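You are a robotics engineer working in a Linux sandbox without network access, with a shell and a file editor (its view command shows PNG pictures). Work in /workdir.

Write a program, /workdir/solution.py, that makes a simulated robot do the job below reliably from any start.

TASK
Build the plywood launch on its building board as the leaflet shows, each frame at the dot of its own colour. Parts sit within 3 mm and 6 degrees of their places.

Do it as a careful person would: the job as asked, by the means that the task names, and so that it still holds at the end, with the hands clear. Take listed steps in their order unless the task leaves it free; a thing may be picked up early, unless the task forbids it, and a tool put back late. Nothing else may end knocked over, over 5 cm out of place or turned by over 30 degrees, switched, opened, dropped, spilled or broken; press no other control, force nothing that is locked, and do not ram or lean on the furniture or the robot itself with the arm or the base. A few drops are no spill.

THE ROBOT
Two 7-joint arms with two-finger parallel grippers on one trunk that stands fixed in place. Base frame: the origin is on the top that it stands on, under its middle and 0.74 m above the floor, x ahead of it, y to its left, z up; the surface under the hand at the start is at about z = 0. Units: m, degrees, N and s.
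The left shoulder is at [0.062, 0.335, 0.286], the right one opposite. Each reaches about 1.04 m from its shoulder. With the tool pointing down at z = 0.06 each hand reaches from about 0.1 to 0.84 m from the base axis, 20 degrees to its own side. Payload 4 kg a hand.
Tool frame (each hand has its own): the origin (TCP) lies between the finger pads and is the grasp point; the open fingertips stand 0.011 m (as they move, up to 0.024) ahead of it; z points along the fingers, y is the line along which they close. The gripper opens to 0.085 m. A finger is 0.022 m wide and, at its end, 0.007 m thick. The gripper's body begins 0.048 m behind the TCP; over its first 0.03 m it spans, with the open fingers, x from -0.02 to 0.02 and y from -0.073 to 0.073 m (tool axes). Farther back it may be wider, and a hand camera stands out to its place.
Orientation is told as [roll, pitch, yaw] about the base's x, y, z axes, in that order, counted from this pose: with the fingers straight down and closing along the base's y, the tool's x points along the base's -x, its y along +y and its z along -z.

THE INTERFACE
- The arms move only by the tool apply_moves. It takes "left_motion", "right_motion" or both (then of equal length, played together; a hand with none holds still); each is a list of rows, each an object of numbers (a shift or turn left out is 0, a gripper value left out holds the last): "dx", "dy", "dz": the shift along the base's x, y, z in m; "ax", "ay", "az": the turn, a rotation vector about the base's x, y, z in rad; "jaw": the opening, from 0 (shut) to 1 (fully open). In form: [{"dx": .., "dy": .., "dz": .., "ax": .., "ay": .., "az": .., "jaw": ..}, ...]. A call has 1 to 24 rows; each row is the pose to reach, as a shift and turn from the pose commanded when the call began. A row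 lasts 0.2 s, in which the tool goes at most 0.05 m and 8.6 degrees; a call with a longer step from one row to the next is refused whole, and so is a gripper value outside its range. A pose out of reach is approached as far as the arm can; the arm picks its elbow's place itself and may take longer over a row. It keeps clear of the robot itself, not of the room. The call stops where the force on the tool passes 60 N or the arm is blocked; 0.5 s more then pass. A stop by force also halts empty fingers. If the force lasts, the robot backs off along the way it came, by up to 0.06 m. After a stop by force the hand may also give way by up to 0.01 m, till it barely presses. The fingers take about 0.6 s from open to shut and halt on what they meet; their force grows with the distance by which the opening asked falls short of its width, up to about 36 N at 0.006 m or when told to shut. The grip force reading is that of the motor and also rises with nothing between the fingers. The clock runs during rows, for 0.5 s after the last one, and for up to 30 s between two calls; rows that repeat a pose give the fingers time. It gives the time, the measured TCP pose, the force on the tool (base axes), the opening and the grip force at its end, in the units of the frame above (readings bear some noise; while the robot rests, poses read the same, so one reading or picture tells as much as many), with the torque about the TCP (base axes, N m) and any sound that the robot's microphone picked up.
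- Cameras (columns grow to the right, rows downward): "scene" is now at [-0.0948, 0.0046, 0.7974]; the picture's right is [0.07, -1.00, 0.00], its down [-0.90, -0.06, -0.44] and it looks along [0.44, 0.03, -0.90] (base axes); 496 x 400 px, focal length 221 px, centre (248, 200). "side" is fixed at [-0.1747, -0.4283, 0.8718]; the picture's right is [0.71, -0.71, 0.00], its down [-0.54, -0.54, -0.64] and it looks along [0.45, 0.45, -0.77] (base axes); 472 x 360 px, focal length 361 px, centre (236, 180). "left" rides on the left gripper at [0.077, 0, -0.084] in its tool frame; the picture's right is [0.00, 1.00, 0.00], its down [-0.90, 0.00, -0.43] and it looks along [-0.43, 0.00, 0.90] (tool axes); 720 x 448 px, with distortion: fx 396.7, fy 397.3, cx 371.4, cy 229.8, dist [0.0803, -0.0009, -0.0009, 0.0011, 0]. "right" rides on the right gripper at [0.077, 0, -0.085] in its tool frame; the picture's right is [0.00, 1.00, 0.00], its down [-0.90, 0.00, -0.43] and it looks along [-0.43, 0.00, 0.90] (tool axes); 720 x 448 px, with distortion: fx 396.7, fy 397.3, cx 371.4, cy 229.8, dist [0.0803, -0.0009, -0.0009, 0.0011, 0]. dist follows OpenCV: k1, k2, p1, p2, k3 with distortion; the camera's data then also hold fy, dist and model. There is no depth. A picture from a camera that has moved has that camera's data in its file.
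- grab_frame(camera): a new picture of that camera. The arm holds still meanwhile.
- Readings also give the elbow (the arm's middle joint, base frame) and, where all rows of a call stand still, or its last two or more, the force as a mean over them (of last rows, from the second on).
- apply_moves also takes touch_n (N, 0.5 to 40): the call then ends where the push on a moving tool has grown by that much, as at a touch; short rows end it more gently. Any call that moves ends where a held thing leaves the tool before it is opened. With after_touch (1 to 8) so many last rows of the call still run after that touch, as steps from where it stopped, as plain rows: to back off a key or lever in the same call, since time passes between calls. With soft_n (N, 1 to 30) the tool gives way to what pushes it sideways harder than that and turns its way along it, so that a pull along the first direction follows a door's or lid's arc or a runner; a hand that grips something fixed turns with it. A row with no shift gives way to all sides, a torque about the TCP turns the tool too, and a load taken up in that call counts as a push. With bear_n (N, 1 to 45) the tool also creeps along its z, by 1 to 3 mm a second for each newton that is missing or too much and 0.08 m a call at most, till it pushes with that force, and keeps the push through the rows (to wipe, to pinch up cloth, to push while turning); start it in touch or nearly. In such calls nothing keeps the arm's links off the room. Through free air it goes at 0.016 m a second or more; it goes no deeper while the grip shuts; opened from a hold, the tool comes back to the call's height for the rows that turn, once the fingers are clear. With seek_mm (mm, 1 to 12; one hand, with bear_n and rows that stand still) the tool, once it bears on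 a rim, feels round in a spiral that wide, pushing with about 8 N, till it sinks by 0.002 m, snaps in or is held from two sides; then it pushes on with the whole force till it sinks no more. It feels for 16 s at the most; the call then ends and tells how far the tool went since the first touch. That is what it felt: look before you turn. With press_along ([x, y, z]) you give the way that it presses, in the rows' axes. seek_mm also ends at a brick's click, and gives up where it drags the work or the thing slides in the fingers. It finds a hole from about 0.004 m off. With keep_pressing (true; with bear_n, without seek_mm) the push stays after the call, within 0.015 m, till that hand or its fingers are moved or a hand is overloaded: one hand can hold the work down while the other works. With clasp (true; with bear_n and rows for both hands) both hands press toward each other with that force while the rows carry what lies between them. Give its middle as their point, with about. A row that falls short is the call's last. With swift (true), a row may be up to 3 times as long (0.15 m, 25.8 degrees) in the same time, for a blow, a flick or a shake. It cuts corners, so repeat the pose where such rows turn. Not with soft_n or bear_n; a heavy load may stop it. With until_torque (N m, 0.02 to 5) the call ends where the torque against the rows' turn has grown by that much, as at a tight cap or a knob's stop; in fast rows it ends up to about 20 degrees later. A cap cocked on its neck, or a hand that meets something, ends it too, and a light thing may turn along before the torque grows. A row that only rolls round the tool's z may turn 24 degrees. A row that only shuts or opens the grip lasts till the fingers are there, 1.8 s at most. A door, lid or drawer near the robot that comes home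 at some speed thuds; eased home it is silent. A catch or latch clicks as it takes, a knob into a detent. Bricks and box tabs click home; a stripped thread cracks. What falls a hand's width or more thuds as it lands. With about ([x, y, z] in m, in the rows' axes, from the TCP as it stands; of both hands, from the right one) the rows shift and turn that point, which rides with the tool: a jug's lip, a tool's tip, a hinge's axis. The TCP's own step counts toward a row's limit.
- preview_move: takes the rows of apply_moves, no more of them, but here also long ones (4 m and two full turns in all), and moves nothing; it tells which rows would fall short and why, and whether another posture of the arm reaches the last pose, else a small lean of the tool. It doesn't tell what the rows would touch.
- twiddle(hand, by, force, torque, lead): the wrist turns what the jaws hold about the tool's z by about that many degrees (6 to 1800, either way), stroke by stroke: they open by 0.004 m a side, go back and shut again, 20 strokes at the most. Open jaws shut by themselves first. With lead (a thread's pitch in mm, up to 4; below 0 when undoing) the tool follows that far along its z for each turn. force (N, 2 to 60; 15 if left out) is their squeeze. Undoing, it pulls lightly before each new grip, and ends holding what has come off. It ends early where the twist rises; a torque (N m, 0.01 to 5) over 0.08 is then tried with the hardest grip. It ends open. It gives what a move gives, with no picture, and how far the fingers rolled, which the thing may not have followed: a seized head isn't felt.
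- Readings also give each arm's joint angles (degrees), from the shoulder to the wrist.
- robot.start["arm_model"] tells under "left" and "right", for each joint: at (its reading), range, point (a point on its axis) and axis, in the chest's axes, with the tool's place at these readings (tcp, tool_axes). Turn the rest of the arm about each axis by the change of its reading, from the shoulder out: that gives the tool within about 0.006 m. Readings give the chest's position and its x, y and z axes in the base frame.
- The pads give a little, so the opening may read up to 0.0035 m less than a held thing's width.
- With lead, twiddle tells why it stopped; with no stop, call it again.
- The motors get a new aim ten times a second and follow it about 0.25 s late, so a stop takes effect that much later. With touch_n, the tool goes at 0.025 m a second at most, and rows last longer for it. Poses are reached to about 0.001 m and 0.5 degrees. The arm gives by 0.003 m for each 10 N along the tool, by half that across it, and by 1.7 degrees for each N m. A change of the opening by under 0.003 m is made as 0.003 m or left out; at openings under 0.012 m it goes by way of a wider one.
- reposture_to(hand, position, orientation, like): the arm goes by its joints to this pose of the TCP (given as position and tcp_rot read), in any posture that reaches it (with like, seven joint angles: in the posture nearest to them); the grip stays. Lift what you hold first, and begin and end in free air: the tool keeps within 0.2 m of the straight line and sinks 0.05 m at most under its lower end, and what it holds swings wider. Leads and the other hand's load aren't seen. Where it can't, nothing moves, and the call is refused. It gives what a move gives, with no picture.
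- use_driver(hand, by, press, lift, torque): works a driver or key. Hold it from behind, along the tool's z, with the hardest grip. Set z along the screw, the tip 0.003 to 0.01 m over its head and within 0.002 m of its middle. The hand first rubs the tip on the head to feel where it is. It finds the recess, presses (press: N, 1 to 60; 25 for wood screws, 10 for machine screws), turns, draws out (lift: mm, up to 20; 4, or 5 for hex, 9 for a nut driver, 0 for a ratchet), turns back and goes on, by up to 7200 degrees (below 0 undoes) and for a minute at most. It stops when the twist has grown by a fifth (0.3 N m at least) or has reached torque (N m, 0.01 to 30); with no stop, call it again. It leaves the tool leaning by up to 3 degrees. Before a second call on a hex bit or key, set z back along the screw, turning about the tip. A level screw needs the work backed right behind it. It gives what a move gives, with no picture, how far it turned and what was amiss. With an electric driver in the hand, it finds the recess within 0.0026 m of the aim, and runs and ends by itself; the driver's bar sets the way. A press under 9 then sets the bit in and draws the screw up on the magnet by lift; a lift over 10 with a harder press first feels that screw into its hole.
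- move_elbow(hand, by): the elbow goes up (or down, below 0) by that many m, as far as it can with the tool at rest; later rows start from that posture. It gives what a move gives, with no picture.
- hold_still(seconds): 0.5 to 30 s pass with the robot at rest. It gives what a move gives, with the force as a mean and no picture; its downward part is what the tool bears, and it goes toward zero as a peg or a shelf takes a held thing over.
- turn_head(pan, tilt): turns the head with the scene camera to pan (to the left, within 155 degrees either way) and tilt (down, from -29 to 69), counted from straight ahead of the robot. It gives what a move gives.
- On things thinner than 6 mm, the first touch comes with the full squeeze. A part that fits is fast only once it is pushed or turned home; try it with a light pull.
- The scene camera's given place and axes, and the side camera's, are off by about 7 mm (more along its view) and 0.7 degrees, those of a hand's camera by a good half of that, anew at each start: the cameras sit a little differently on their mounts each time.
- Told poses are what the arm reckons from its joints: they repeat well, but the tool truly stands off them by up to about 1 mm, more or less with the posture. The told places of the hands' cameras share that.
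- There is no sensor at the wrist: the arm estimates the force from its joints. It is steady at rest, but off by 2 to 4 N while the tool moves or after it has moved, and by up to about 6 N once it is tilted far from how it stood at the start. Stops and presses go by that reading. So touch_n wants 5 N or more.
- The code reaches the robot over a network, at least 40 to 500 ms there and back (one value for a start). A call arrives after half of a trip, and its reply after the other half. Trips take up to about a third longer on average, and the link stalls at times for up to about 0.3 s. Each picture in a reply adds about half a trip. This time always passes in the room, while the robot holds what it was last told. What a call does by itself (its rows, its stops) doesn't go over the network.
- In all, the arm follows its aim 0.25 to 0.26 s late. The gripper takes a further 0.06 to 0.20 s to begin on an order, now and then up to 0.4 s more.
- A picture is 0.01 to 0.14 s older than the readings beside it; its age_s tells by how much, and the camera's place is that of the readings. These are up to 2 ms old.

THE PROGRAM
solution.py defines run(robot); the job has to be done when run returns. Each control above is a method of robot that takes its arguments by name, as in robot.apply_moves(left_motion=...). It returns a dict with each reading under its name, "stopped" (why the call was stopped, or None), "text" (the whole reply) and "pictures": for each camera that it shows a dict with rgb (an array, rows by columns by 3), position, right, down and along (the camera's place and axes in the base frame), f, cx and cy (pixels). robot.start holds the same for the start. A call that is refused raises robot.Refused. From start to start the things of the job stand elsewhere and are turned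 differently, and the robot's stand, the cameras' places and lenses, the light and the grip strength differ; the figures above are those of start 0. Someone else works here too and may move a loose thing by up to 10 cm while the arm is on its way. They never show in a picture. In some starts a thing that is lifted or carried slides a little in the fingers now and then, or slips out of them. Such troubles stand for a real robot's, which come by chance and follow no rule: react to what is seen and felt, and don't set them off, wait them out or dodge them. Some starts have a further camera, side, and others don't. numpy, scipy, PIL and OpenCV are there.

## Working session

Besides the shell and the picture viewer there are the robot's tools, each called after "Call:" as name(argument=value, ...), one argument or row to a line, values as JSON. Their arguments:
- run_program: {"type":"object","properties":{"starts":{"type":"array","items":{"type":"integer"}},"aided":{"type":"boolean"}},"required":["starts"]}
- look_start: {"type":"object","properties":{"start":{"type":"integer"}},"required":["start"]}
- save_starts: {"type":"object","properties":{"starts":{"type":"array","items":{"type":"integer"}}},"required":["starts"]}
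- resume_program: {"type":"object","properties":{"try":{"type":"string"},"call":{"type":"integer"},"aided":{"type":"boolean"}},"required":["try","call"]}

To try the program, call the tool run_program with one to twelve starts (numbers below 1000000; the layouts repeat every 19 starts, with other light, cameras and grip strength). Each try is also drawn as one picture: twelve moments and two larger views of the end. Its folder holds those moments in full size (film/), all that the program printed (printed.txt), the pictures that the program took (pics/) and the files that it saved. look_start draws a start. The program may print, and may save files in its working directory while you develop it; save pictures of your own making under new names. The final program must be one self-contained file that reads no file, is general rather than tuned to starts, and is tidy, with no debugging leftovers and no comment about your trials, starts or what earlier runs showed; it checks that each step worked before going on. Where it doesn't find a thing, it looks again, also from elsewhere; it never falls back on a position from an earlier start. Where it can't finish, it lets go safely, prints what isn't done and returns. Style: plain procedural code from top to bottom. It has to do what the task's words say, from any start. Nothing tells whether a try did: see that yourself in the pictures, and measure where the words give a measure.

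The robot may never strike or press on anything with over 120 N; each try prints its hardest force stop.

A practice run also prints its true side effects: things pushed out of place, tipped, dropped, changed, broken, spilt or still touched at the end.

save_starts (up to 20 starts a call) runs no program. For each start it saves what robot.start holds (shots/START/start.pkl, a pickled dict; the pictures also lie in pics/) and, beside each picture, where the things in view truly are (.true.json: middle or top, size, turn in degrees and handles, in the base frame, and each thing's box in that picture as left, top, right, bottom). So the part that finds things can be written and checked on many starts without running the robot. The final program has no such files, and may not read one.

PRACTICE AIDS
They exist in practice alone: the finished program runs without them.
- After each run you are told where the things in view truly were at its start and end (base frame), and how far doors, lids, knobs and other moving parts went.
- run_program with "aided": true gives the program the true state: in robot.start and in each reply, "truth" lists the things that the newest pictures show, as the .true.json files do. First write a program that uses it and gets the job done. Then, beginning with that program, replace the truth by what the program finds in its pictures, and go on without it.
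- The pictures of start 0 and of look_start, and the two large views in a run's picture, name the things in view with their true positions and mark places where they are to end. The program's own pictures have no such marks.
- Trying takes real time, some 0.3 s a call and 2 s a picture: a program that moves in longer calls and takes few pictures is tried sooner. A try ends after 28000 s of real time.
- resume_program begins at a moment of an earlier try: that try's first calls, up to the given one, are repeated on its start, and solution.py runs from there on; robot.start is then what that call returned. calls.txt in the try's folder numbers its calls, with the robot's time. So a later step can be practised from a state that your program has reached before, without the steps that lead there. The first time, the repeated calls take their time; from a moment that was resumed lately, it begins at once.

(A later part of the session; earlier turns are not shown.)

View /workdir/view/a.png

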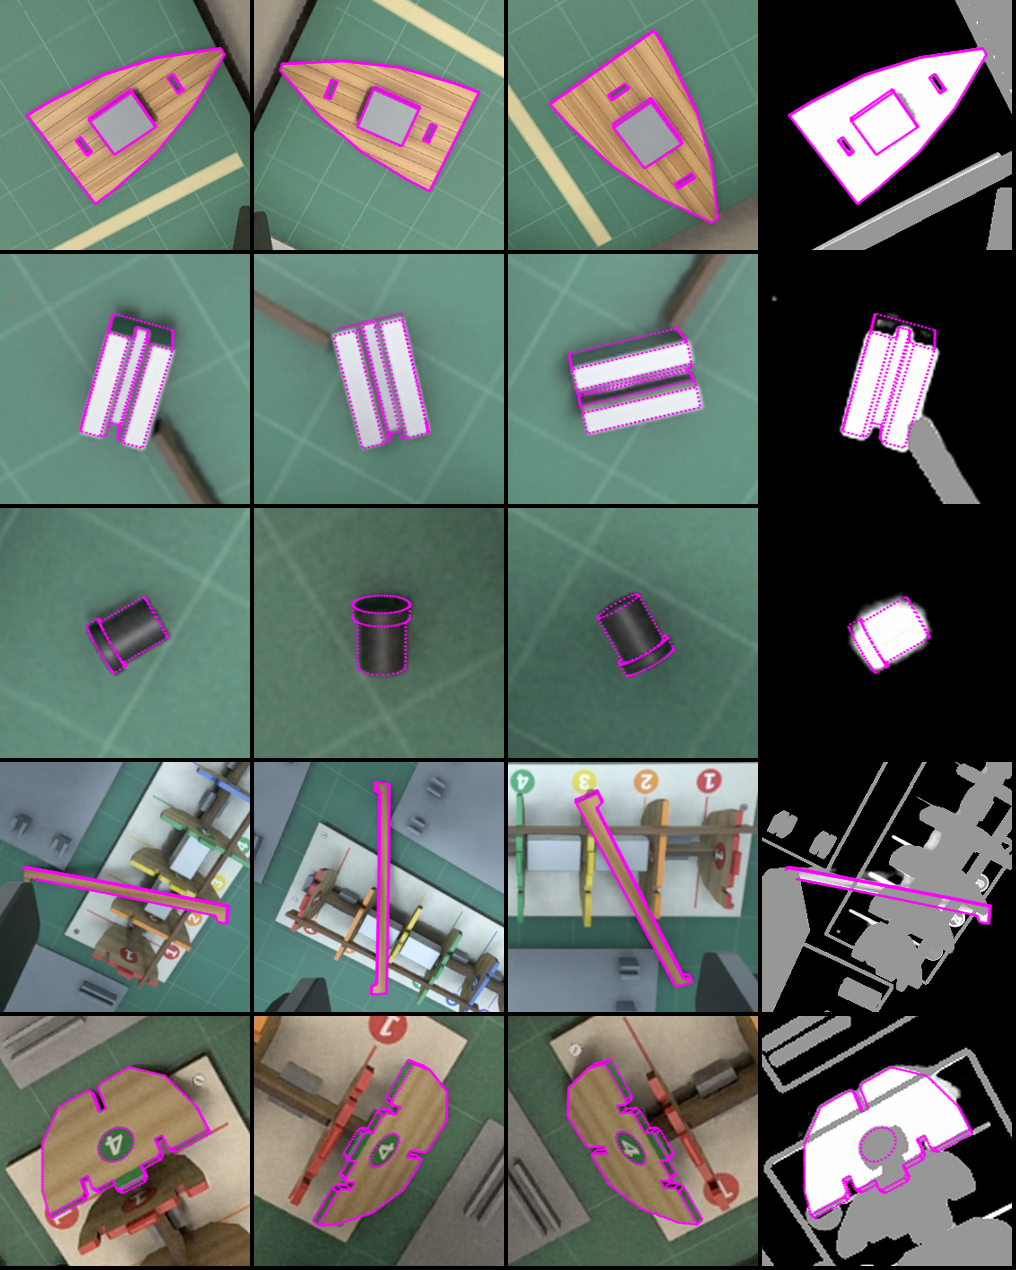

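```bash
cd /workdir && ls && wc -l p*.py && cat build_dev.sh mk.py ed.py && cat p1_camera.py p2_shapes.py
```

```text
acc.py
ba.py
build_dev.sh
cache
core.py
dev.py
dig.py
ed.py
ex.py
kin.py
lib0.py
m_survey.py
mk.py
mont.py
p0_dev.py
p1_camera.py
p2_shapes.py
p2b_parts.py
p3_fit.py
p4_arm.py
p5_see.py
p6_find.py
p6b_fallen.py
p7_survey.py
p8_pick.py
p9_place.py
pics
runs
shots
solution.py
start0
t1.py
t10.py
t11.py
t2.py
t3.py
t4.py
t5.py
t6.py
t7.py
t8.py
t9.py
view
   97 p0_dev.py
  111 p1_camera.py
  139 p2_shapes.py
  149 p2b_parts.py
   92 p3_fit.py
  392 p4_arm.py
   90 p5_see.py
  132 p6_find.py
  136 p6b_fallen.py
  148 p7_survey.py
  195 p8_pick.py
  185 p9_place.py
 1866 total
cat p1_camera.py p2_shapes.py p2b_parts.py p3_fit.py p4_arm.py p5_see.py p6_find.py p6b_fallen.py p7_survey.py p8_pick.py p9_place.py p0_dev.py > core.py
"""mk.py [until=K] [from=RUN:K]  -> solution.py (dev build); prints the call to resume from"""
import sys,os,base64,pickle,glob
os.system('sh build_dev.sh'); s=open('core.py').read()
o=dict(a.split('=') for a in sys.argv[1:])
if 'until' in o: s+='\nDEV["until"]=%s\n'%o['until']
if 'from' in o:
    r,k=o['from'].split(':'); d=glob.glob('runs/%s*'%r)[0]; b=open(f'{d}/state_{k}.pkl','rb').read()
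    s+='\nDEV["state"]=%r\n'%base64.b64encode(b).decode(); print(d,'call',pickle.loads(b)[0])
open('solution.py','w').write(s)
def rep(f,*pairs):
    s=open(f).read()
    for a,b in zip(pairs[::2],pairs[1::2]):
        assert s.count(a)==1,(f,s.count(a),a[:70])
        s=s.replace(a,b)
    open(f,'w').write(s)
import functools
import heapq

import cv2
import numpy as np
from scipy.optimize import least_squares
from scipy.spatial import ConvexHull
from scipy.spatial.distance import cdist
from scipy.spatial.transform import Rotation

MM = 0.001
UP = np.array([0.0, 0.0, 1.0])


# ---------------------------------------------------------------- poses (4 x 4 matrices)

def pose(position=(0, 0, 0), rotation=None):
    T = np.eye(4)
    T[:3, 3] = position
    if rotation is not None:
        T[:3, :3] = rotation
    return T


def shift(x=0.0, y=0.0, z=0.0):
    return pose((x, y, z))


def turn(axis, degrees):
    return pose(rotation=Rotation.from_euler(axis, degrees, degrees=True).as_matrix())


def nudge(six):
    """The pose of a shift (m) and a rotation vector (rad)."""
    return pose(six[:3], Rotation.from_rotvec(six[3:]).as_matrix())


def six_of(T):
    return np.r_[T[:3, 3], Rotation.from_matrix(T[:3, :3]).as_rotvec()]


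def inv(T):
    return pose(-T[:3, :3].T @ T[:3, 3], T[:3, :3].T)


def carry(T, points):
    return np.asarray(points, float) @ T[:3, :3].T + T[:3, 3]


def length(v):
    return np.sqrt(np.einsum("...i,...i", v, v))


def least(v):
    """The smallest along a short last axis."""
    return functools.reduce(np.minimum, np.moveaxis(v, -1, 0))


def unit(v):
    return v / (length(v)[..., None] + 1e-12)


def heading(T):
    return np.degrees(np.arctan2(T[1, 0], T[0, 0]))


def difference(A, B):
    """Distance (m) and angle (degrees) between two poses."""
    six = six_of(inv(A) @ B)
    return np.linalg.norm(six[:3]), np.degrees(np.linalg.norm(six[3:]))


# ---------------------------------------------------------------- cameras

def project(view, points):
    """Pixels of points in the base frame; what is behind or far beside the camera lands far outside."""
    c = carry(inv(view["pose"]), points)
    z = np.maximum(c[..., 2], 1e-4)
    x, y = np.clip(c[..., 0] / z, -2, 2), np.clip(c[..., 1] / z, -2, 2)
    k1, k2, p1, p2, k3 = view["dist"]
    r2 = np.minimum(x * x + y * y, 2.5)
    radial = 1 + r2 * (k1 + r2 * (k2 + r2 * k3))
    u = x * radial + 2 * p1 * x * y + p2 * (r2 + 2 * x * x)
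    v = y * radial + p1 * (r2 + 2 * y * y) + 2 * p2 * x * y
    pixels = np.stack([u * view["K"][0, 0] + view["K"][0, 2], v * view["K"][1, 1] + view["K"][1, 2]], -1)
    pixels[c[..., 2] < 0.01] = -9999
    return pixels


def rays(view, pixels):
    flat = cv2.undistortPoints(np.asarray(pixels, float).reshape(-1, 1, 2), view["K"], view["dist"]).reshape(-1, 2)
    return np.c_[flat, np.ones(len(flat))] @ view["pose"][:3, :3].T


def at_height(view, pixels, z):
    d, eye = rays(view, pixels), view["pose"][:3, 3]
    return eye + d * ((z - eye[2]) / np.minimum(d[:, 2], -1e-6))[:, None]


def sample(image, pixels):
    shape = pixels.shape[:-1]
    grid = pixels.reshape(-1, shape[-1], 2).astype(np.float32)
    out = [cv2.remap(image, grid[i:i + 30000], None, cv2.INTER_LINEAR, borderMode=cv2.BORDER_REPLICATE)
           for i in range(0, len(grid), 30000)]
    return np.concatenate(out).reshape(shape + image.shape[2:])


def in_picture(view, pixels, margin=0):
    h, w = view["rgb"].shape[:2]
    return ((pixels[..., 0] >= margin) & (pixels[..., 0] <= w - 1 - margin)
            & (pixels[..., 1] >= margin + 2) & (pixels[..., 1] <= h - 1 - margin))


# ---------------------------------------------------------------- shapes (sizes in mm)

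def box(x0, x1, y0, y1):
    return [(x0, y0), (x1, y0), (x1, y1), (x0, y1)]


def ring(radius, x=0, y=0):
    return [(x + radius * np.cos(a), y + radius * np.sin(a)) for a in np.linspace(0, 2 * np.pi, 28, endpoint=False)]


def prism(loops, z0, z1, place=np.eye(4)):
    """Outlines (the first outside, the others holes) drawn out from z0 to z1. With z0 == z1 it is a print."""
    return {"loops": [np.array(loop, float) * MM for loop in loops], "z": (z0 * MM, z1 * MM), "place": place}


def along_x(loops, x0, x1):
    """A prism whose outline is given as (y, z)."""
    return prism(loops, x0, x1, turn("z", 90) @ turn("x", 90))


def along_y(loops, y0, y1):
    """A prism whose outline is given as (x, z)."""
    return prism(loops, -y1, -y0, turn("x", 90))


def mirrored(half):
    """An outline that is the same on both sides of its second axis, from its half."""
    return half + [(-a, b) for a, b in reversed(half) if a]


def lifted(item, flat, z):
    """Points of a prism's outline plane at the level z, in the shape's frame."""
    return carry(item["place"], np.c_[flat, np.full(len(flat), z)])


def dotted(loop, step):
    """The corners of an outline, with more points between them."""
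    return np.concatenate([np.linspace(a, b, int(length(b - a) / step) + 1, endpoint=False) for a, b in zip(loop, np.roll(loop, -1, 0))])


def shape(prisms, step=1.5, unseen=()):
    """Solids, points along their edges and points all over their skin. The unseen prisms are solid but add no edges."""
    rows, solids, skin = [], [], []

    def add_edge(a, b, place, left=np.zeros(3), right=np.zeros(3)):
        count = max(1, int(round(length(b - a) / (step * MM))))
        points = carry(place, a + np.outer((np.arange(count) + 0.5) / count, b - a))
        rows.extend(np.c_[points, np.tile((np.array([unit(b - a), left, right]) @ place[:3, :3].T).ravel(), (count, 1))])

    for item in prisms:
        z0, z1 = item["z"]
        for loop in item["loops"]:
            for before, here, after in zip(np.roll(loop, 1, 0), loop, np.roll(loop, -1, 0)):
                for z in sorted({z0, z1}):
                    add_edge(np.r_[here, z], np.r_[after, z], item["place"])
                if z1 > z0:
                    sides = [np.cross(unit(np.r_[d, 0]), UP) for d in (here - before, after - here)]
                    add_edge(np.r_[here, z0], np.r_[here, z1], item["place"], *(sides if sides[0] @ sides[1] > 0.9 else []))
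    for item in list(prisms) + list(unseen):
        if item["z"][1] > item["z"][0]:
            (z0, z1), corners = item["z"], np.concatenate(item["loops"])
            solids.append({"into": inv(item["place"]), "z": item["z"], "from": corners,
                           "to": np.concatenate([np.roll(loop, -1, 0) for loop in item["loops"]]),
                           "faces": [[lifted(item, dotted(loop, 0.04), z) for loop in item["loops"]] for z in (z0, z1)]})
            grid = np.stack(np.meshgrid(*map(np.arange, corners.min(0), corners.max(0), [0.006] * 2)), -1).reshape(-1, 2)
            skin += [lifted(item, grid[within(solids[-1], grid)], z) for z in (z0, z1)]
            skin += [lifted(item, dotted(loop, 0.004), z) for loop in item["loops"] for z in np.linspace(z0, z1, int((z1 - z0) / 0.005) + 2)]
    rows = np.array(rows).reshape(-1, 12)
    return {"points": rows[:, :3], "tangents": rows[:, 3:6], "sides": (rows[:, 6:9], rows[:, 9:]), "solids": solids,
            "skin": np.concatenate([rows[:, :3]] + skin)}


def merged(things):
    """One shape of several, given as (shape, pose)."""
    def directions(pick):
        return np.concatenate([pick(model) @ T[:3, :3].T for model, T in things])

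    return {"points": np.concatenate([carry(T, model["points"]) for model, T in things]),
            "tangents": directions(lambda model: model["tangents"]),
            "sides": (directions(lambda model: model["sides"][0]), directions(lambda model: model["sides"][1])),
            "solids": [{**solid, "into": solid["into"] @ inv(T)} for model, T in things for solid in model["solids"]]}


def within(solid, flat):
    a, b = solid["from"], solid["to"]
    x, y = flat[:, :1], flat[:, 1:2]
    spans = (a[:, 1] > y) != (b[:, 1] > y)
    slope = (b[:, 0] - a[:, 0]) / np.where(a[:, 1] == b[:, 1], 1, b[:, 1] - a[:, 1])
    return (spans & (x < a[:, 0] + (y - a[:, 1]) * slope)).sum(1) % 2 == 1


def hidden(eye, points, things):
    """Which of the points lie, seen from the eye, behind any of the things, given as (shape, pose)."""
    def side(p, q, r):
        return (q[..., 0] - p[..., 0]) * (r[..., 1] - p[..., 1]) > (q[..., 1] - p[..., 1]) * (r[..., 0] - p[..., 0])

    out = np.zeros(len(points), bool)
    points = points + 0.5 * MM * unit(eye - points)
    for model, T in things:
        for solid in model["solids"]:
            into = solid["into"] @ inv(T)
            e = carry(into, eye)
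            d = carry(into, points) - e
            ends = (np.array(solid["z"]) - e[2]) / np.where(abs(d[:, 2:]) < 1e-9, 1e-9, d[:, 2:])
            t0, t1 = np.maximum(least(ends), 0), np.minimum(-least(-ends), 1)
            p, q = e[:2] + t0[:, None] * d[:, :2], e[:2] + t1[:, None] * d[:, :2]
            a, b = solid["from"], solid["to"]
            near = np.flatnonzero(~out & (t0 < t1) & (least(np.minimum(np.maximum(p, q) - a.min(0), a.max(0) - np.minimum(p, q))) > 0))
            if len(near):
                p, q = p[near, None], q[near, None]
                crosses = (side(p, q, a) != side(p, q, b)) & (side(a, b, p) != side(a, b, q))
                out[near] = crosses.any(1) | within(solid, p[:, 0])
    return out


def paint(mask, solids, to_pixels):
    """Fills the outlines of solids in a mask."""
    for solid in solids:
        lower, upper = [[np.round(to_pixels(loop) * 8).astype(np.int32) for loop in face] for face in solid["faces"]]
        if min(loop.min() for loop in lower + upper) > -9999 * 8:
            for face in (lower, upper):
                cv2.fillPoly(mask, face, 1, shift=3)
            for a, b in zip(lower, upper):
                for side in np.stack([a, b, np.roll(b, 1, 0), np.roll(a, 1, 0)], 1):
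                    cv2.fillConvexPoly(mask, side, 1, shift=3)
    return mask


def silhouette(view, things):
    mask = np.zeros(view["rgb"].shape[:2], np.uint8)
    for model, T in things:
        paint(mask, model["solids"], lambda points: project(view, carry(T, points)))
    return mask


def grown(mask, pixels):
    return cv2.dilate(mask, cv2.getStructuringElement(cv2.MORPH_ELLIPSE, (2 * pixels + 1,) * 2))
```

```bash
cd /workdir && cat p2b_parts.py p3_fit.py
```

```text
# ---------------------------------------------------------------- the kit
# The boat's frame: x to the bow from the red station, y to port, z up from the bench.
# A part's own frame lies the same way, with its origin under its middle.

STATIONS = {"red": 0, "orange": 50, "yellow": 100, "green": 150, "blue": 200, "purple": 247}
FRAME_WIDTHS = {"red": 70, "orange": 85.2, "yellow": 98.2, "green": 92, "blue": 77, "purple": 46}


def board_shape():
    items = [prism([box(-39.7, 309.7, -64.8, 64.8)], 0, 12)]
    items += [prism([ring(9.8, x, -51.35)], 12.05, 12.05) for x in STATIONS.values()]
    items += [prism([box(x - 0.87, x + 0.87, -39.1, 57.2)], 12.05, 12.05) for x in STATIONS.values()]
    for x in (25, 175, 224):
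        for s in (1, -1):
            items.append(along_x([[(s * 2.2, 12), (s * 10.2, 12), (s * 10.2, 27), (s * 3.7, 27), (s * 2.2, 25.5)]], x - 10, x + 10))
    items.append(along_y([[(-15.4, 12), (-15.4, 25.5), (-16.9, 27), (-23.4, 27), (-23.4, 12)]], -10, 10))
    items.append(along_y([[(260.6, 12), (275, 12), (275, 24), (266.5, 24)]], -10, 10))
    return shape(items, 2.5)


def keel_shape():
    top = []
    for x in reversed(STATIONS.values()):
        top += [(x + 4.2, 36), (x + 2.2, 34), (x + 2.2, 18), (x - 2.2, 18), (x - 2.2, 34), (x - 4.2, 36)]
    outline = [(-15, 0), (260, 0), (291, 62), (269, 62), (257, 36)] + top + [(-15, 36)]
    return shape([along_y([[(x - 138, z) for x, z in outline]], -2, 2)])


def frame_shape(colour):
    w = FRAME_WIDTHS[colour] / 2
    half = [(0, 18), (2.2, 18), (2.2, 2), (4.2, 0), (0.5 * w, 0), (0.84 * w, 18.3), (w, 46.5), (w, 62)]
    if colour != "purple":
        half += [(26.2, 62), (24.2, 60), (24.2, 52), (19.8, 52), (19.8, 60), (17.8, 62)]
    if colour not in ("orange", "blue"):
        half += [(8, 62), (8, 67.5), (6.5, 69)]
    return shape([along_x([mirrored(half)], -2, 2)] + [along_x([ring(10, 0, 43)], x, x) for x in (-2.05, 2.05)])


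def deck_shape(edge, middle, slots, extras):
    outline = [(x - middle, y) for x, y in edge] + [(x - middle, -y) for x, y in reversed(edge)]
    return shape([prism([outline] + [box(x - middle - 2.8, x - middle + 2.8, -8.6, 8.6) for x in slots], 0, 4)] + extras)


def wheelhouse_shape():
    items = [prism([box(-25, 25, -22, 22), box(-22, 22, -19, 19)], 0, 44)]
    items += [along_x([box(y - 5.6, y + 5.6, 24.5, 38)], 25.05, 25.05) for y in (-13.5, 0, 13.5)]
    items += [along_y([box(x - 6, x + 6, z, 38)], y, y) for y in (-22.05, 22.05) for x, z in ((15, 24.5), (0, 24.5), (-15, 3.5))]
    return shape(items)


def keel_rack_shape():
    return shape([prism([box(-110, 110, -60, 60)], 0, 4)]
                 + [prism([box(x - 8, x + 8, y + s * 2.8, y + s * 6.6)], 4, 22) for x in (-80, 80) for y in (-45, 0, 45) for s in (1, -1)], 2.5)


def frame_rack_shape():
    return shape([prism([box(-74, 74, -94.5, 94.5)], 0, 4)]
                 + [prism([box(x + s * 3.5, x + s * 6.7, y - 22, y + 22)], 4, 14) for x in (-52.5, 0, 52.5) for y in (-65, 65) for s in (1, -1)], 2.5)


SHAPES = {
    "board": board_shape(),
    "keel rack": keel_rack_shape(),
    "frame rack": frame_rack_shape(),
    "mast stand": shape([prism([ring(14)], 0, 4), prism([ring(7)], 4, 22)]),
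    "leaflet": shape([prism([box(-210, 210, 0, 305.5)], 0, 0, turn("x", 60.2))], 4),
    "next kit": shape([prism([box(553, 760, -52, 142)], 0, 15), prism([box(600, 642, 55, 135)], 0, 70),
                       prism([box(566, 658, -50, -14)], 0, 45), prism([box(590, 760, 170, 205)], 0, 20)]
                      + [prism([box(532, 548, y, y + 85)], 0, 0.2) for y in range(-360, 490, 85)], 6),
    "keel": keel_shape(),
    **{colour + " frame": frame_shape(colour) for colour in STATIONS},
    "saddle": shape([along_x([mirrored([(0, 14), (2.25, 14), (2.25, 2), (4.25, 0), (11.8, 0), (11.8, 22)])], -19.9, 19.9)]),
    "stringer": shape([along_y([mirrored([(103, 5), (105.5, 0), (113, 0), (113, 15)])], -2, 2)]),
    "aft deck": deck_shape([(-15, 35), (0, 37.5), (50, 45.6), (100, 52), (124, 52)], 54.5, (0, 100),
                           [prism([box(-12.4, 33.4, -15.9, 15.9)], 4, 17.5), prism([ring(6, 10.5)], 17.5, 31.5),
                            prism([ring(2.5, -39.5, 24)], 4, 15.3), prism([ring(2.5, -39.5, -24)], 4, 15.3)]),
    "fore deck": deck_shape([(126, 52), (150, 50.2), (200, 42.7), (247, 27.2), (293.3, 3)], 209.5, (150, 247),
                            [prism([box(-40.1, 3.1, -18.6, 18.6)], 4, 16.5)]),
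    "wheelhouse": wheelhouse_shape(),
    "roof": shape([prism([box(-28.5, 28.5, -25.5, 25.5)], 7, 10), prism([box(-21.5, 21.5, -18.5, 18.5)], 0, 7),
                   prism([ring(7.8), ring(3.3)], 10, 23.5)]),
    "funnel": shape([prism([ring(12), ring(6.4)], 0, 41.7), prism([ring(12)], 30, 30)]),
    "bollard": shape([prism([ring(6.9)], 12.7, 16), prism([ring(5.85)], 0, 12.7)], 1),
    "mast": shape([prism([ring(4.3)], 70.2, 77.4), prism([ring(2.9)], 0, 70.2)], 1),
}

# The parts in the leaflet's order, with their places (mm).
BUILD = ([("keel", 138, 0, 12)] + [(colour + " frame", x, 0, 12) for colour, x in STATIONS.items()]
         + [("saddle", 75, 0, 34), ("saddle", 125, 0, 34), ("stringer", 100, -22, 59), ("stringer", 100, 22, 59),
            ("aft deck", 54.5, 0, 74), ("fore deck", 209.5, 0, 74), ("funnel", 65, 0, 92), ("wheelhouse", 191, 0, 78),
            ("roof", 191, 0, 115), ("bollard", 15, -24, 78), ("bollard", 15, 24, 78), ("mast", 191, 0, 127)])

# For each part: the turn after which it is the same (0: any), how far (mm) above its place it is clear of the boat and
# how far above it it begins to fit in, and the part that it sits on, where that one has some play.
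FITS = {
    "keel": (360, 15, 15, None), **{colour + " frame": (180, 36, 36, None) for colour in STATIONS},
    "saddle": (180, 47, 14, None), "stringer": (180, 15, 15, None), "aft deck": (360, 7, 7, None), "fore deck": (360, 7, 7, None),
    "funnel": (0, 14, 14, "aft deck"), "wheelhouse": (360, 14, 14, "fore deck"), "roof": (180, 7, 7, "wheelhouse"),
    "bollard": (0, 12, 12, "aft deck"), "mast": (0, 12, 12, "roof"),
}

# Where a part is gripped: the place of the fingertips (mm), the closing line's turn from y (None: any),
# the part's width there (mm), and a cost for the less handy grips.
GRIPS = {
    "keel": [(-13, 0, 22, 0, 4, 0), (37, 0, 22, 0, 4, 1), (-63, 0, 22, 0, 4, 2)],
    **{colour + " frame": [(0, 0, 46, 90, 4, 0), (0, 0, 55, 90, 4, 0.8), (0, 14, 48, 90, 4, 1.5), (0, -14, 48, 90, 4, 1.5)] for colour in STATIONS},
    "saddle": [(0, 0, 8, 0, 23.8, 0), (0, 0, 15, 0, 23.8, 1), (0, 0, 15, 90, 39.8, 1)],
    "stringer": [(x, 0, 7, 0, 4, abs(x) / 40) for x in (25, -25, 0, 50, -50, 75, -75)],
    "aft deck": [(10.5, 0, 6.5, 0, 31.8, 0), (10.5, 0, 6.5, 90, 45.8, 0.5)],
    "fore deck": [(-18.5, 0, 6.5, 0, 37.2, 0), (-18.5, 0, 6.5, 90, 43.2, 0.5)],
    "wheelhouse": [(0, 0, 22, 0, 44, 0), (0, 0, 22, 90, 50, 0.3)],
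    "roof": [(0, 0, 12, None, 15.6, 0.3), (0, 0, 3, 0, 51, 0), (0, 0, 3, 90, 57, 0.2)],
    "funnel": [(0, 0, 20, None, 24, 0)],
    "bollard": [(0, 0, 4, None, 14, 0), (0, 0, 9, None, 14, 1.5)],
    "mast": [(0, 0, 62, None, 8.6, 0)],
}


# ---------------------------------------------------------------- the hand

TOOL_DOWN = pose(rotation=np.diag([-1.0, 1.0, -1.0]))
CAMERA_MOUNT = pose((0.077, 0, -0.0845), np.array([[0, -0.90183, -0.43209], [1, 0, 0], [0, -0.43209, 0.90183]]))
FULL_OPENING = 0.085


def fingertip(opening):
    """How far the fingertips stand ahead of the TCP."""
    return np.sqrt(0.05715 ** 2 - (opening / 2 - 0.006) ** 2) - 0.033


def hand_boxes(opening):
    """The hand as boxes (x0, x1, y0, y1, z0, z1) in the tool's frame, in mm; those that its camera can see come first."""
    y, tip = opening / 2 / MM, fingertip(opening) / MM
    finger = [(-11, 11, y, y + 7, tip - 38, tip), (-11, 11, y, y + 13, tip - 40, tip - 6),
              (-14, 14, y, y + 30, tip - 58, tip - 39), (-19.5, 19.5, y - 1, y + 13, -70, tip - 48),
              (-14, 14, y + 13, 60 + y / 3, -80, tip - 56)]
    return np.array(finger + [(a, b, -d, -c, e, f) for a, b, c, d, e, f in finger]
                    + [(-20, 20, -42, 42, -100, -48), (-38, 38, -38, 38, -170, -96), (-56, -32, -20, 20, -124, -81),
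                       (38, 98, -22, 22, -130, -81), (30, 80, -46, 46, -175, -128)])


def hand_shape(opening, boxes=10):
    return shape([], unseen=[prism([box(a - 1, b + 1, c - 0.3, d + 0.3)], e, f + 1) for a, b, c, d, e, f in hand_boxes(opening)[:boxes]])


def hand_corners(opening):
    return np.array([(x, y, z) for b in hand_boxes(opening) for x in b[:2] for y in b[2:4] for z in b[4:]]) * MM


# ---------------------------------------------------------------- fitting shapes to the edges in pictures

def edges_in_view(view, model, T, screens):
    """The numbers of a shape's edge points that the view shows, their pixels and the directions across them."""
    eye = view["pose"][:3, 3]
    points = carry(T, model["points"])
    sight = carry(inv(T), eye) - model["points"]
    outline = (model["sides"][0] * sight).sum(1) * (model["sides"][1] * sight).sum(1) <= 0
    pixels = project(view, points)
    along = project(view, carry(T, model["points"] + MM * model["tangents"])) - pixels
    seen = np.flatnonzero(outline & in_picture(view, pixels, 5) & (np.linalg.norm(along, axis=1) * np.linalg.norm(sight, axis=1) > 0.2 * MM * view["K"][0, 0]))
    seen = seen[~hidden(eye, points[seen], [(model, T)] + view["screens"] + list(screens))]
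    return seen, pixels[seen], unit(along[seen])[:, ::-1] * [1, -1]


def edge_strength(view, pixels, across, offsets):
    """How strong an edge, lying as expected, is at each offset across each pixel."""
    if "slopes" not in view:
        smooth = cv2.GaussianBlur(np.sqrt(view["rgb"].astype(np.float32) + 8) * 20, (0, 0), 0.7)
        view["slopes"] = [cv2.Scharr(smooth, -1, dx, 1 - dx, scale=1 / 32) for dx in (1, 0)]
    along = across[:, ::-1] * [1, -1]
    line = pixels[:, None] + offsets[:, None] * across[:, None]
    gx, gy = [sum(sample(slope, line + k * along[:, None]) for k in (-1.5, 0, 1.5)) / 3 for slope in view["slopes"]]
    normal = np.linalg.norm(gx * across[:, :1, None] + gy * across[:, 1:, None], axis=2)
    askew = np.linalg.norm(gx * along[:, :1, None] + gy * along[:, 1:, None], axis=2)
    return np.maximum(normal - askew, 0)


def linearise(shots, x, offsets, screens, most):
    """Edge strengths across all seen points, and how far (pixels) each point moves across its edge with each unknown."""
    strengths, rates = [np.zeros((0, len(offsets)))], [np.zeros((0, len(x)))]
    for view, model, place in shots:
        seen, pixels, across = edges_in_view(view, model, place(x), screens)
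        keep = np.unique(np.linspace(0, len(seen) - 1, min(len(seen), most)).astype(int))
        if len(keep):
            points, pixels, across = model["points"][seen[keep]], pixels[keep], across[keep]
            strengths.append(edge_strength(view, pixels, across, offsets))
            rates.append(np.stack([((project(view, carry(place(x + d), points)) - pixels) * across).sum(1) / 1e-5
                                   for d in 1e-5 * np.eye(len(x))], 1))
    return np.concatenate(strengths), np.concatenate(rates)


def search(shots, x, ranges, screens):
    """The best values of the unknowns on a grid that reaches so far about x."""
    offsets = np.arange(-80.0, 81.0)
    strength, rates = linearise(shots, x, offsets, screens, 500 // len(shots))
    if len(rates) < 10:
        return x
    sweeps = np.percentile(abs(rates), 85, axis=0) * ranges
    step = 1.0
    while np.prod(2 * np.ceil(sweeps / step) + 1) > 30000:
        step *= 1.15
    axes = [np.linspace(-r, r, 2 * int(n) + 1) if n else [0.0] for r, n in zip(ranges, np.ceil(sweeps / step))]
    grid = np.stack(np.meshgrid(*axes), -1).reshape(-1, len(x))
    merit = cv2.dilate((strength / (strength + 6)).astype(np.float32), np.ones((1, 2 * int(step / 2) + 1)))
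    merit = cv2.GaussianBlur(merit, (7, 1), 0.4 * step)
    merit[:, [0, -1]] = 0
    total = np.zeros(len(grid))
    for row, rate in zip(merit, rates):
        total += row[np.clip(grid @ rate + 80.5, 0, 160).astype(int)]
    return x + grid[np.argmax(total * (1 - 0.03 * ((grid / np.maximum(ranges, 1e-9)) ** 2).sum(1)))]


def fit(shots, spreads, ranges=None, screens=(), x=None):
    """Finds the unknowns x that lay shapes on their edges. A shot is (view, shape, function from x to the shape's pose).

    Returns x, the share of the seen edge points that lie on an edge, and their number."""
    spreads = np.array(spreads, float)
    x = np.zeros(len(spreads)) if x is None else x
    if ranges is not None:
        for part in (1, 0.3):
            x = search(shots, x, np.array(ranges, float) * part, screens)
    offsets = np.arange(-4, 4.01, 0.25)
    for reach in (2.0, 1.3, 1.0, 0.8):
        strength, rates = linearise(shots, x, offsets, screens, 700)
        if len(rates) < 10:
            return x, 0.0, len(rates)
        strength = cv2.GaussianBlur(strength, (7, 1), 1.3)
        peak = (strength[:, 1:-1] >= strength[:, :-2]) & (strength[:, 1:-1] > strength[:, 2:])
        best = 1 + np.argmax(peak * np.sqrt(strength[:, 1:-1]) * np.exp(-0.5 * (offsets[1:-1] / reach) ** 2), 1)
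        a, b, c = [strength[np.arange(len(best)), best + k] for k in (-1, 0, 1)]
        found = offsets[best] + 0.25 * np.clip((a - c) / np.minimum(2 * (a - 2 * b + c), -1e-6), -0.5, 0.5)
        trust = peak.any(1) * b ** 2 / (b ** 2 + 16)
        step = np.zeros(len(x))
        for _ in range(6):
            weight = trust / (1 + ((found - rates @ step) / (0.6 * reach)) ** 2)
            step = np.linalg.solve(rates.T @ (rates * weight[:, None]) + np.diag(spreads ** -2.0),
                                   rates.T @ (weight * found) - x / spreads ** 2)
        x = x + step
    return x, float(np.mean((abs(found - rates @ step) < 1.0) & (trust > 0.3))), len(rates)
```

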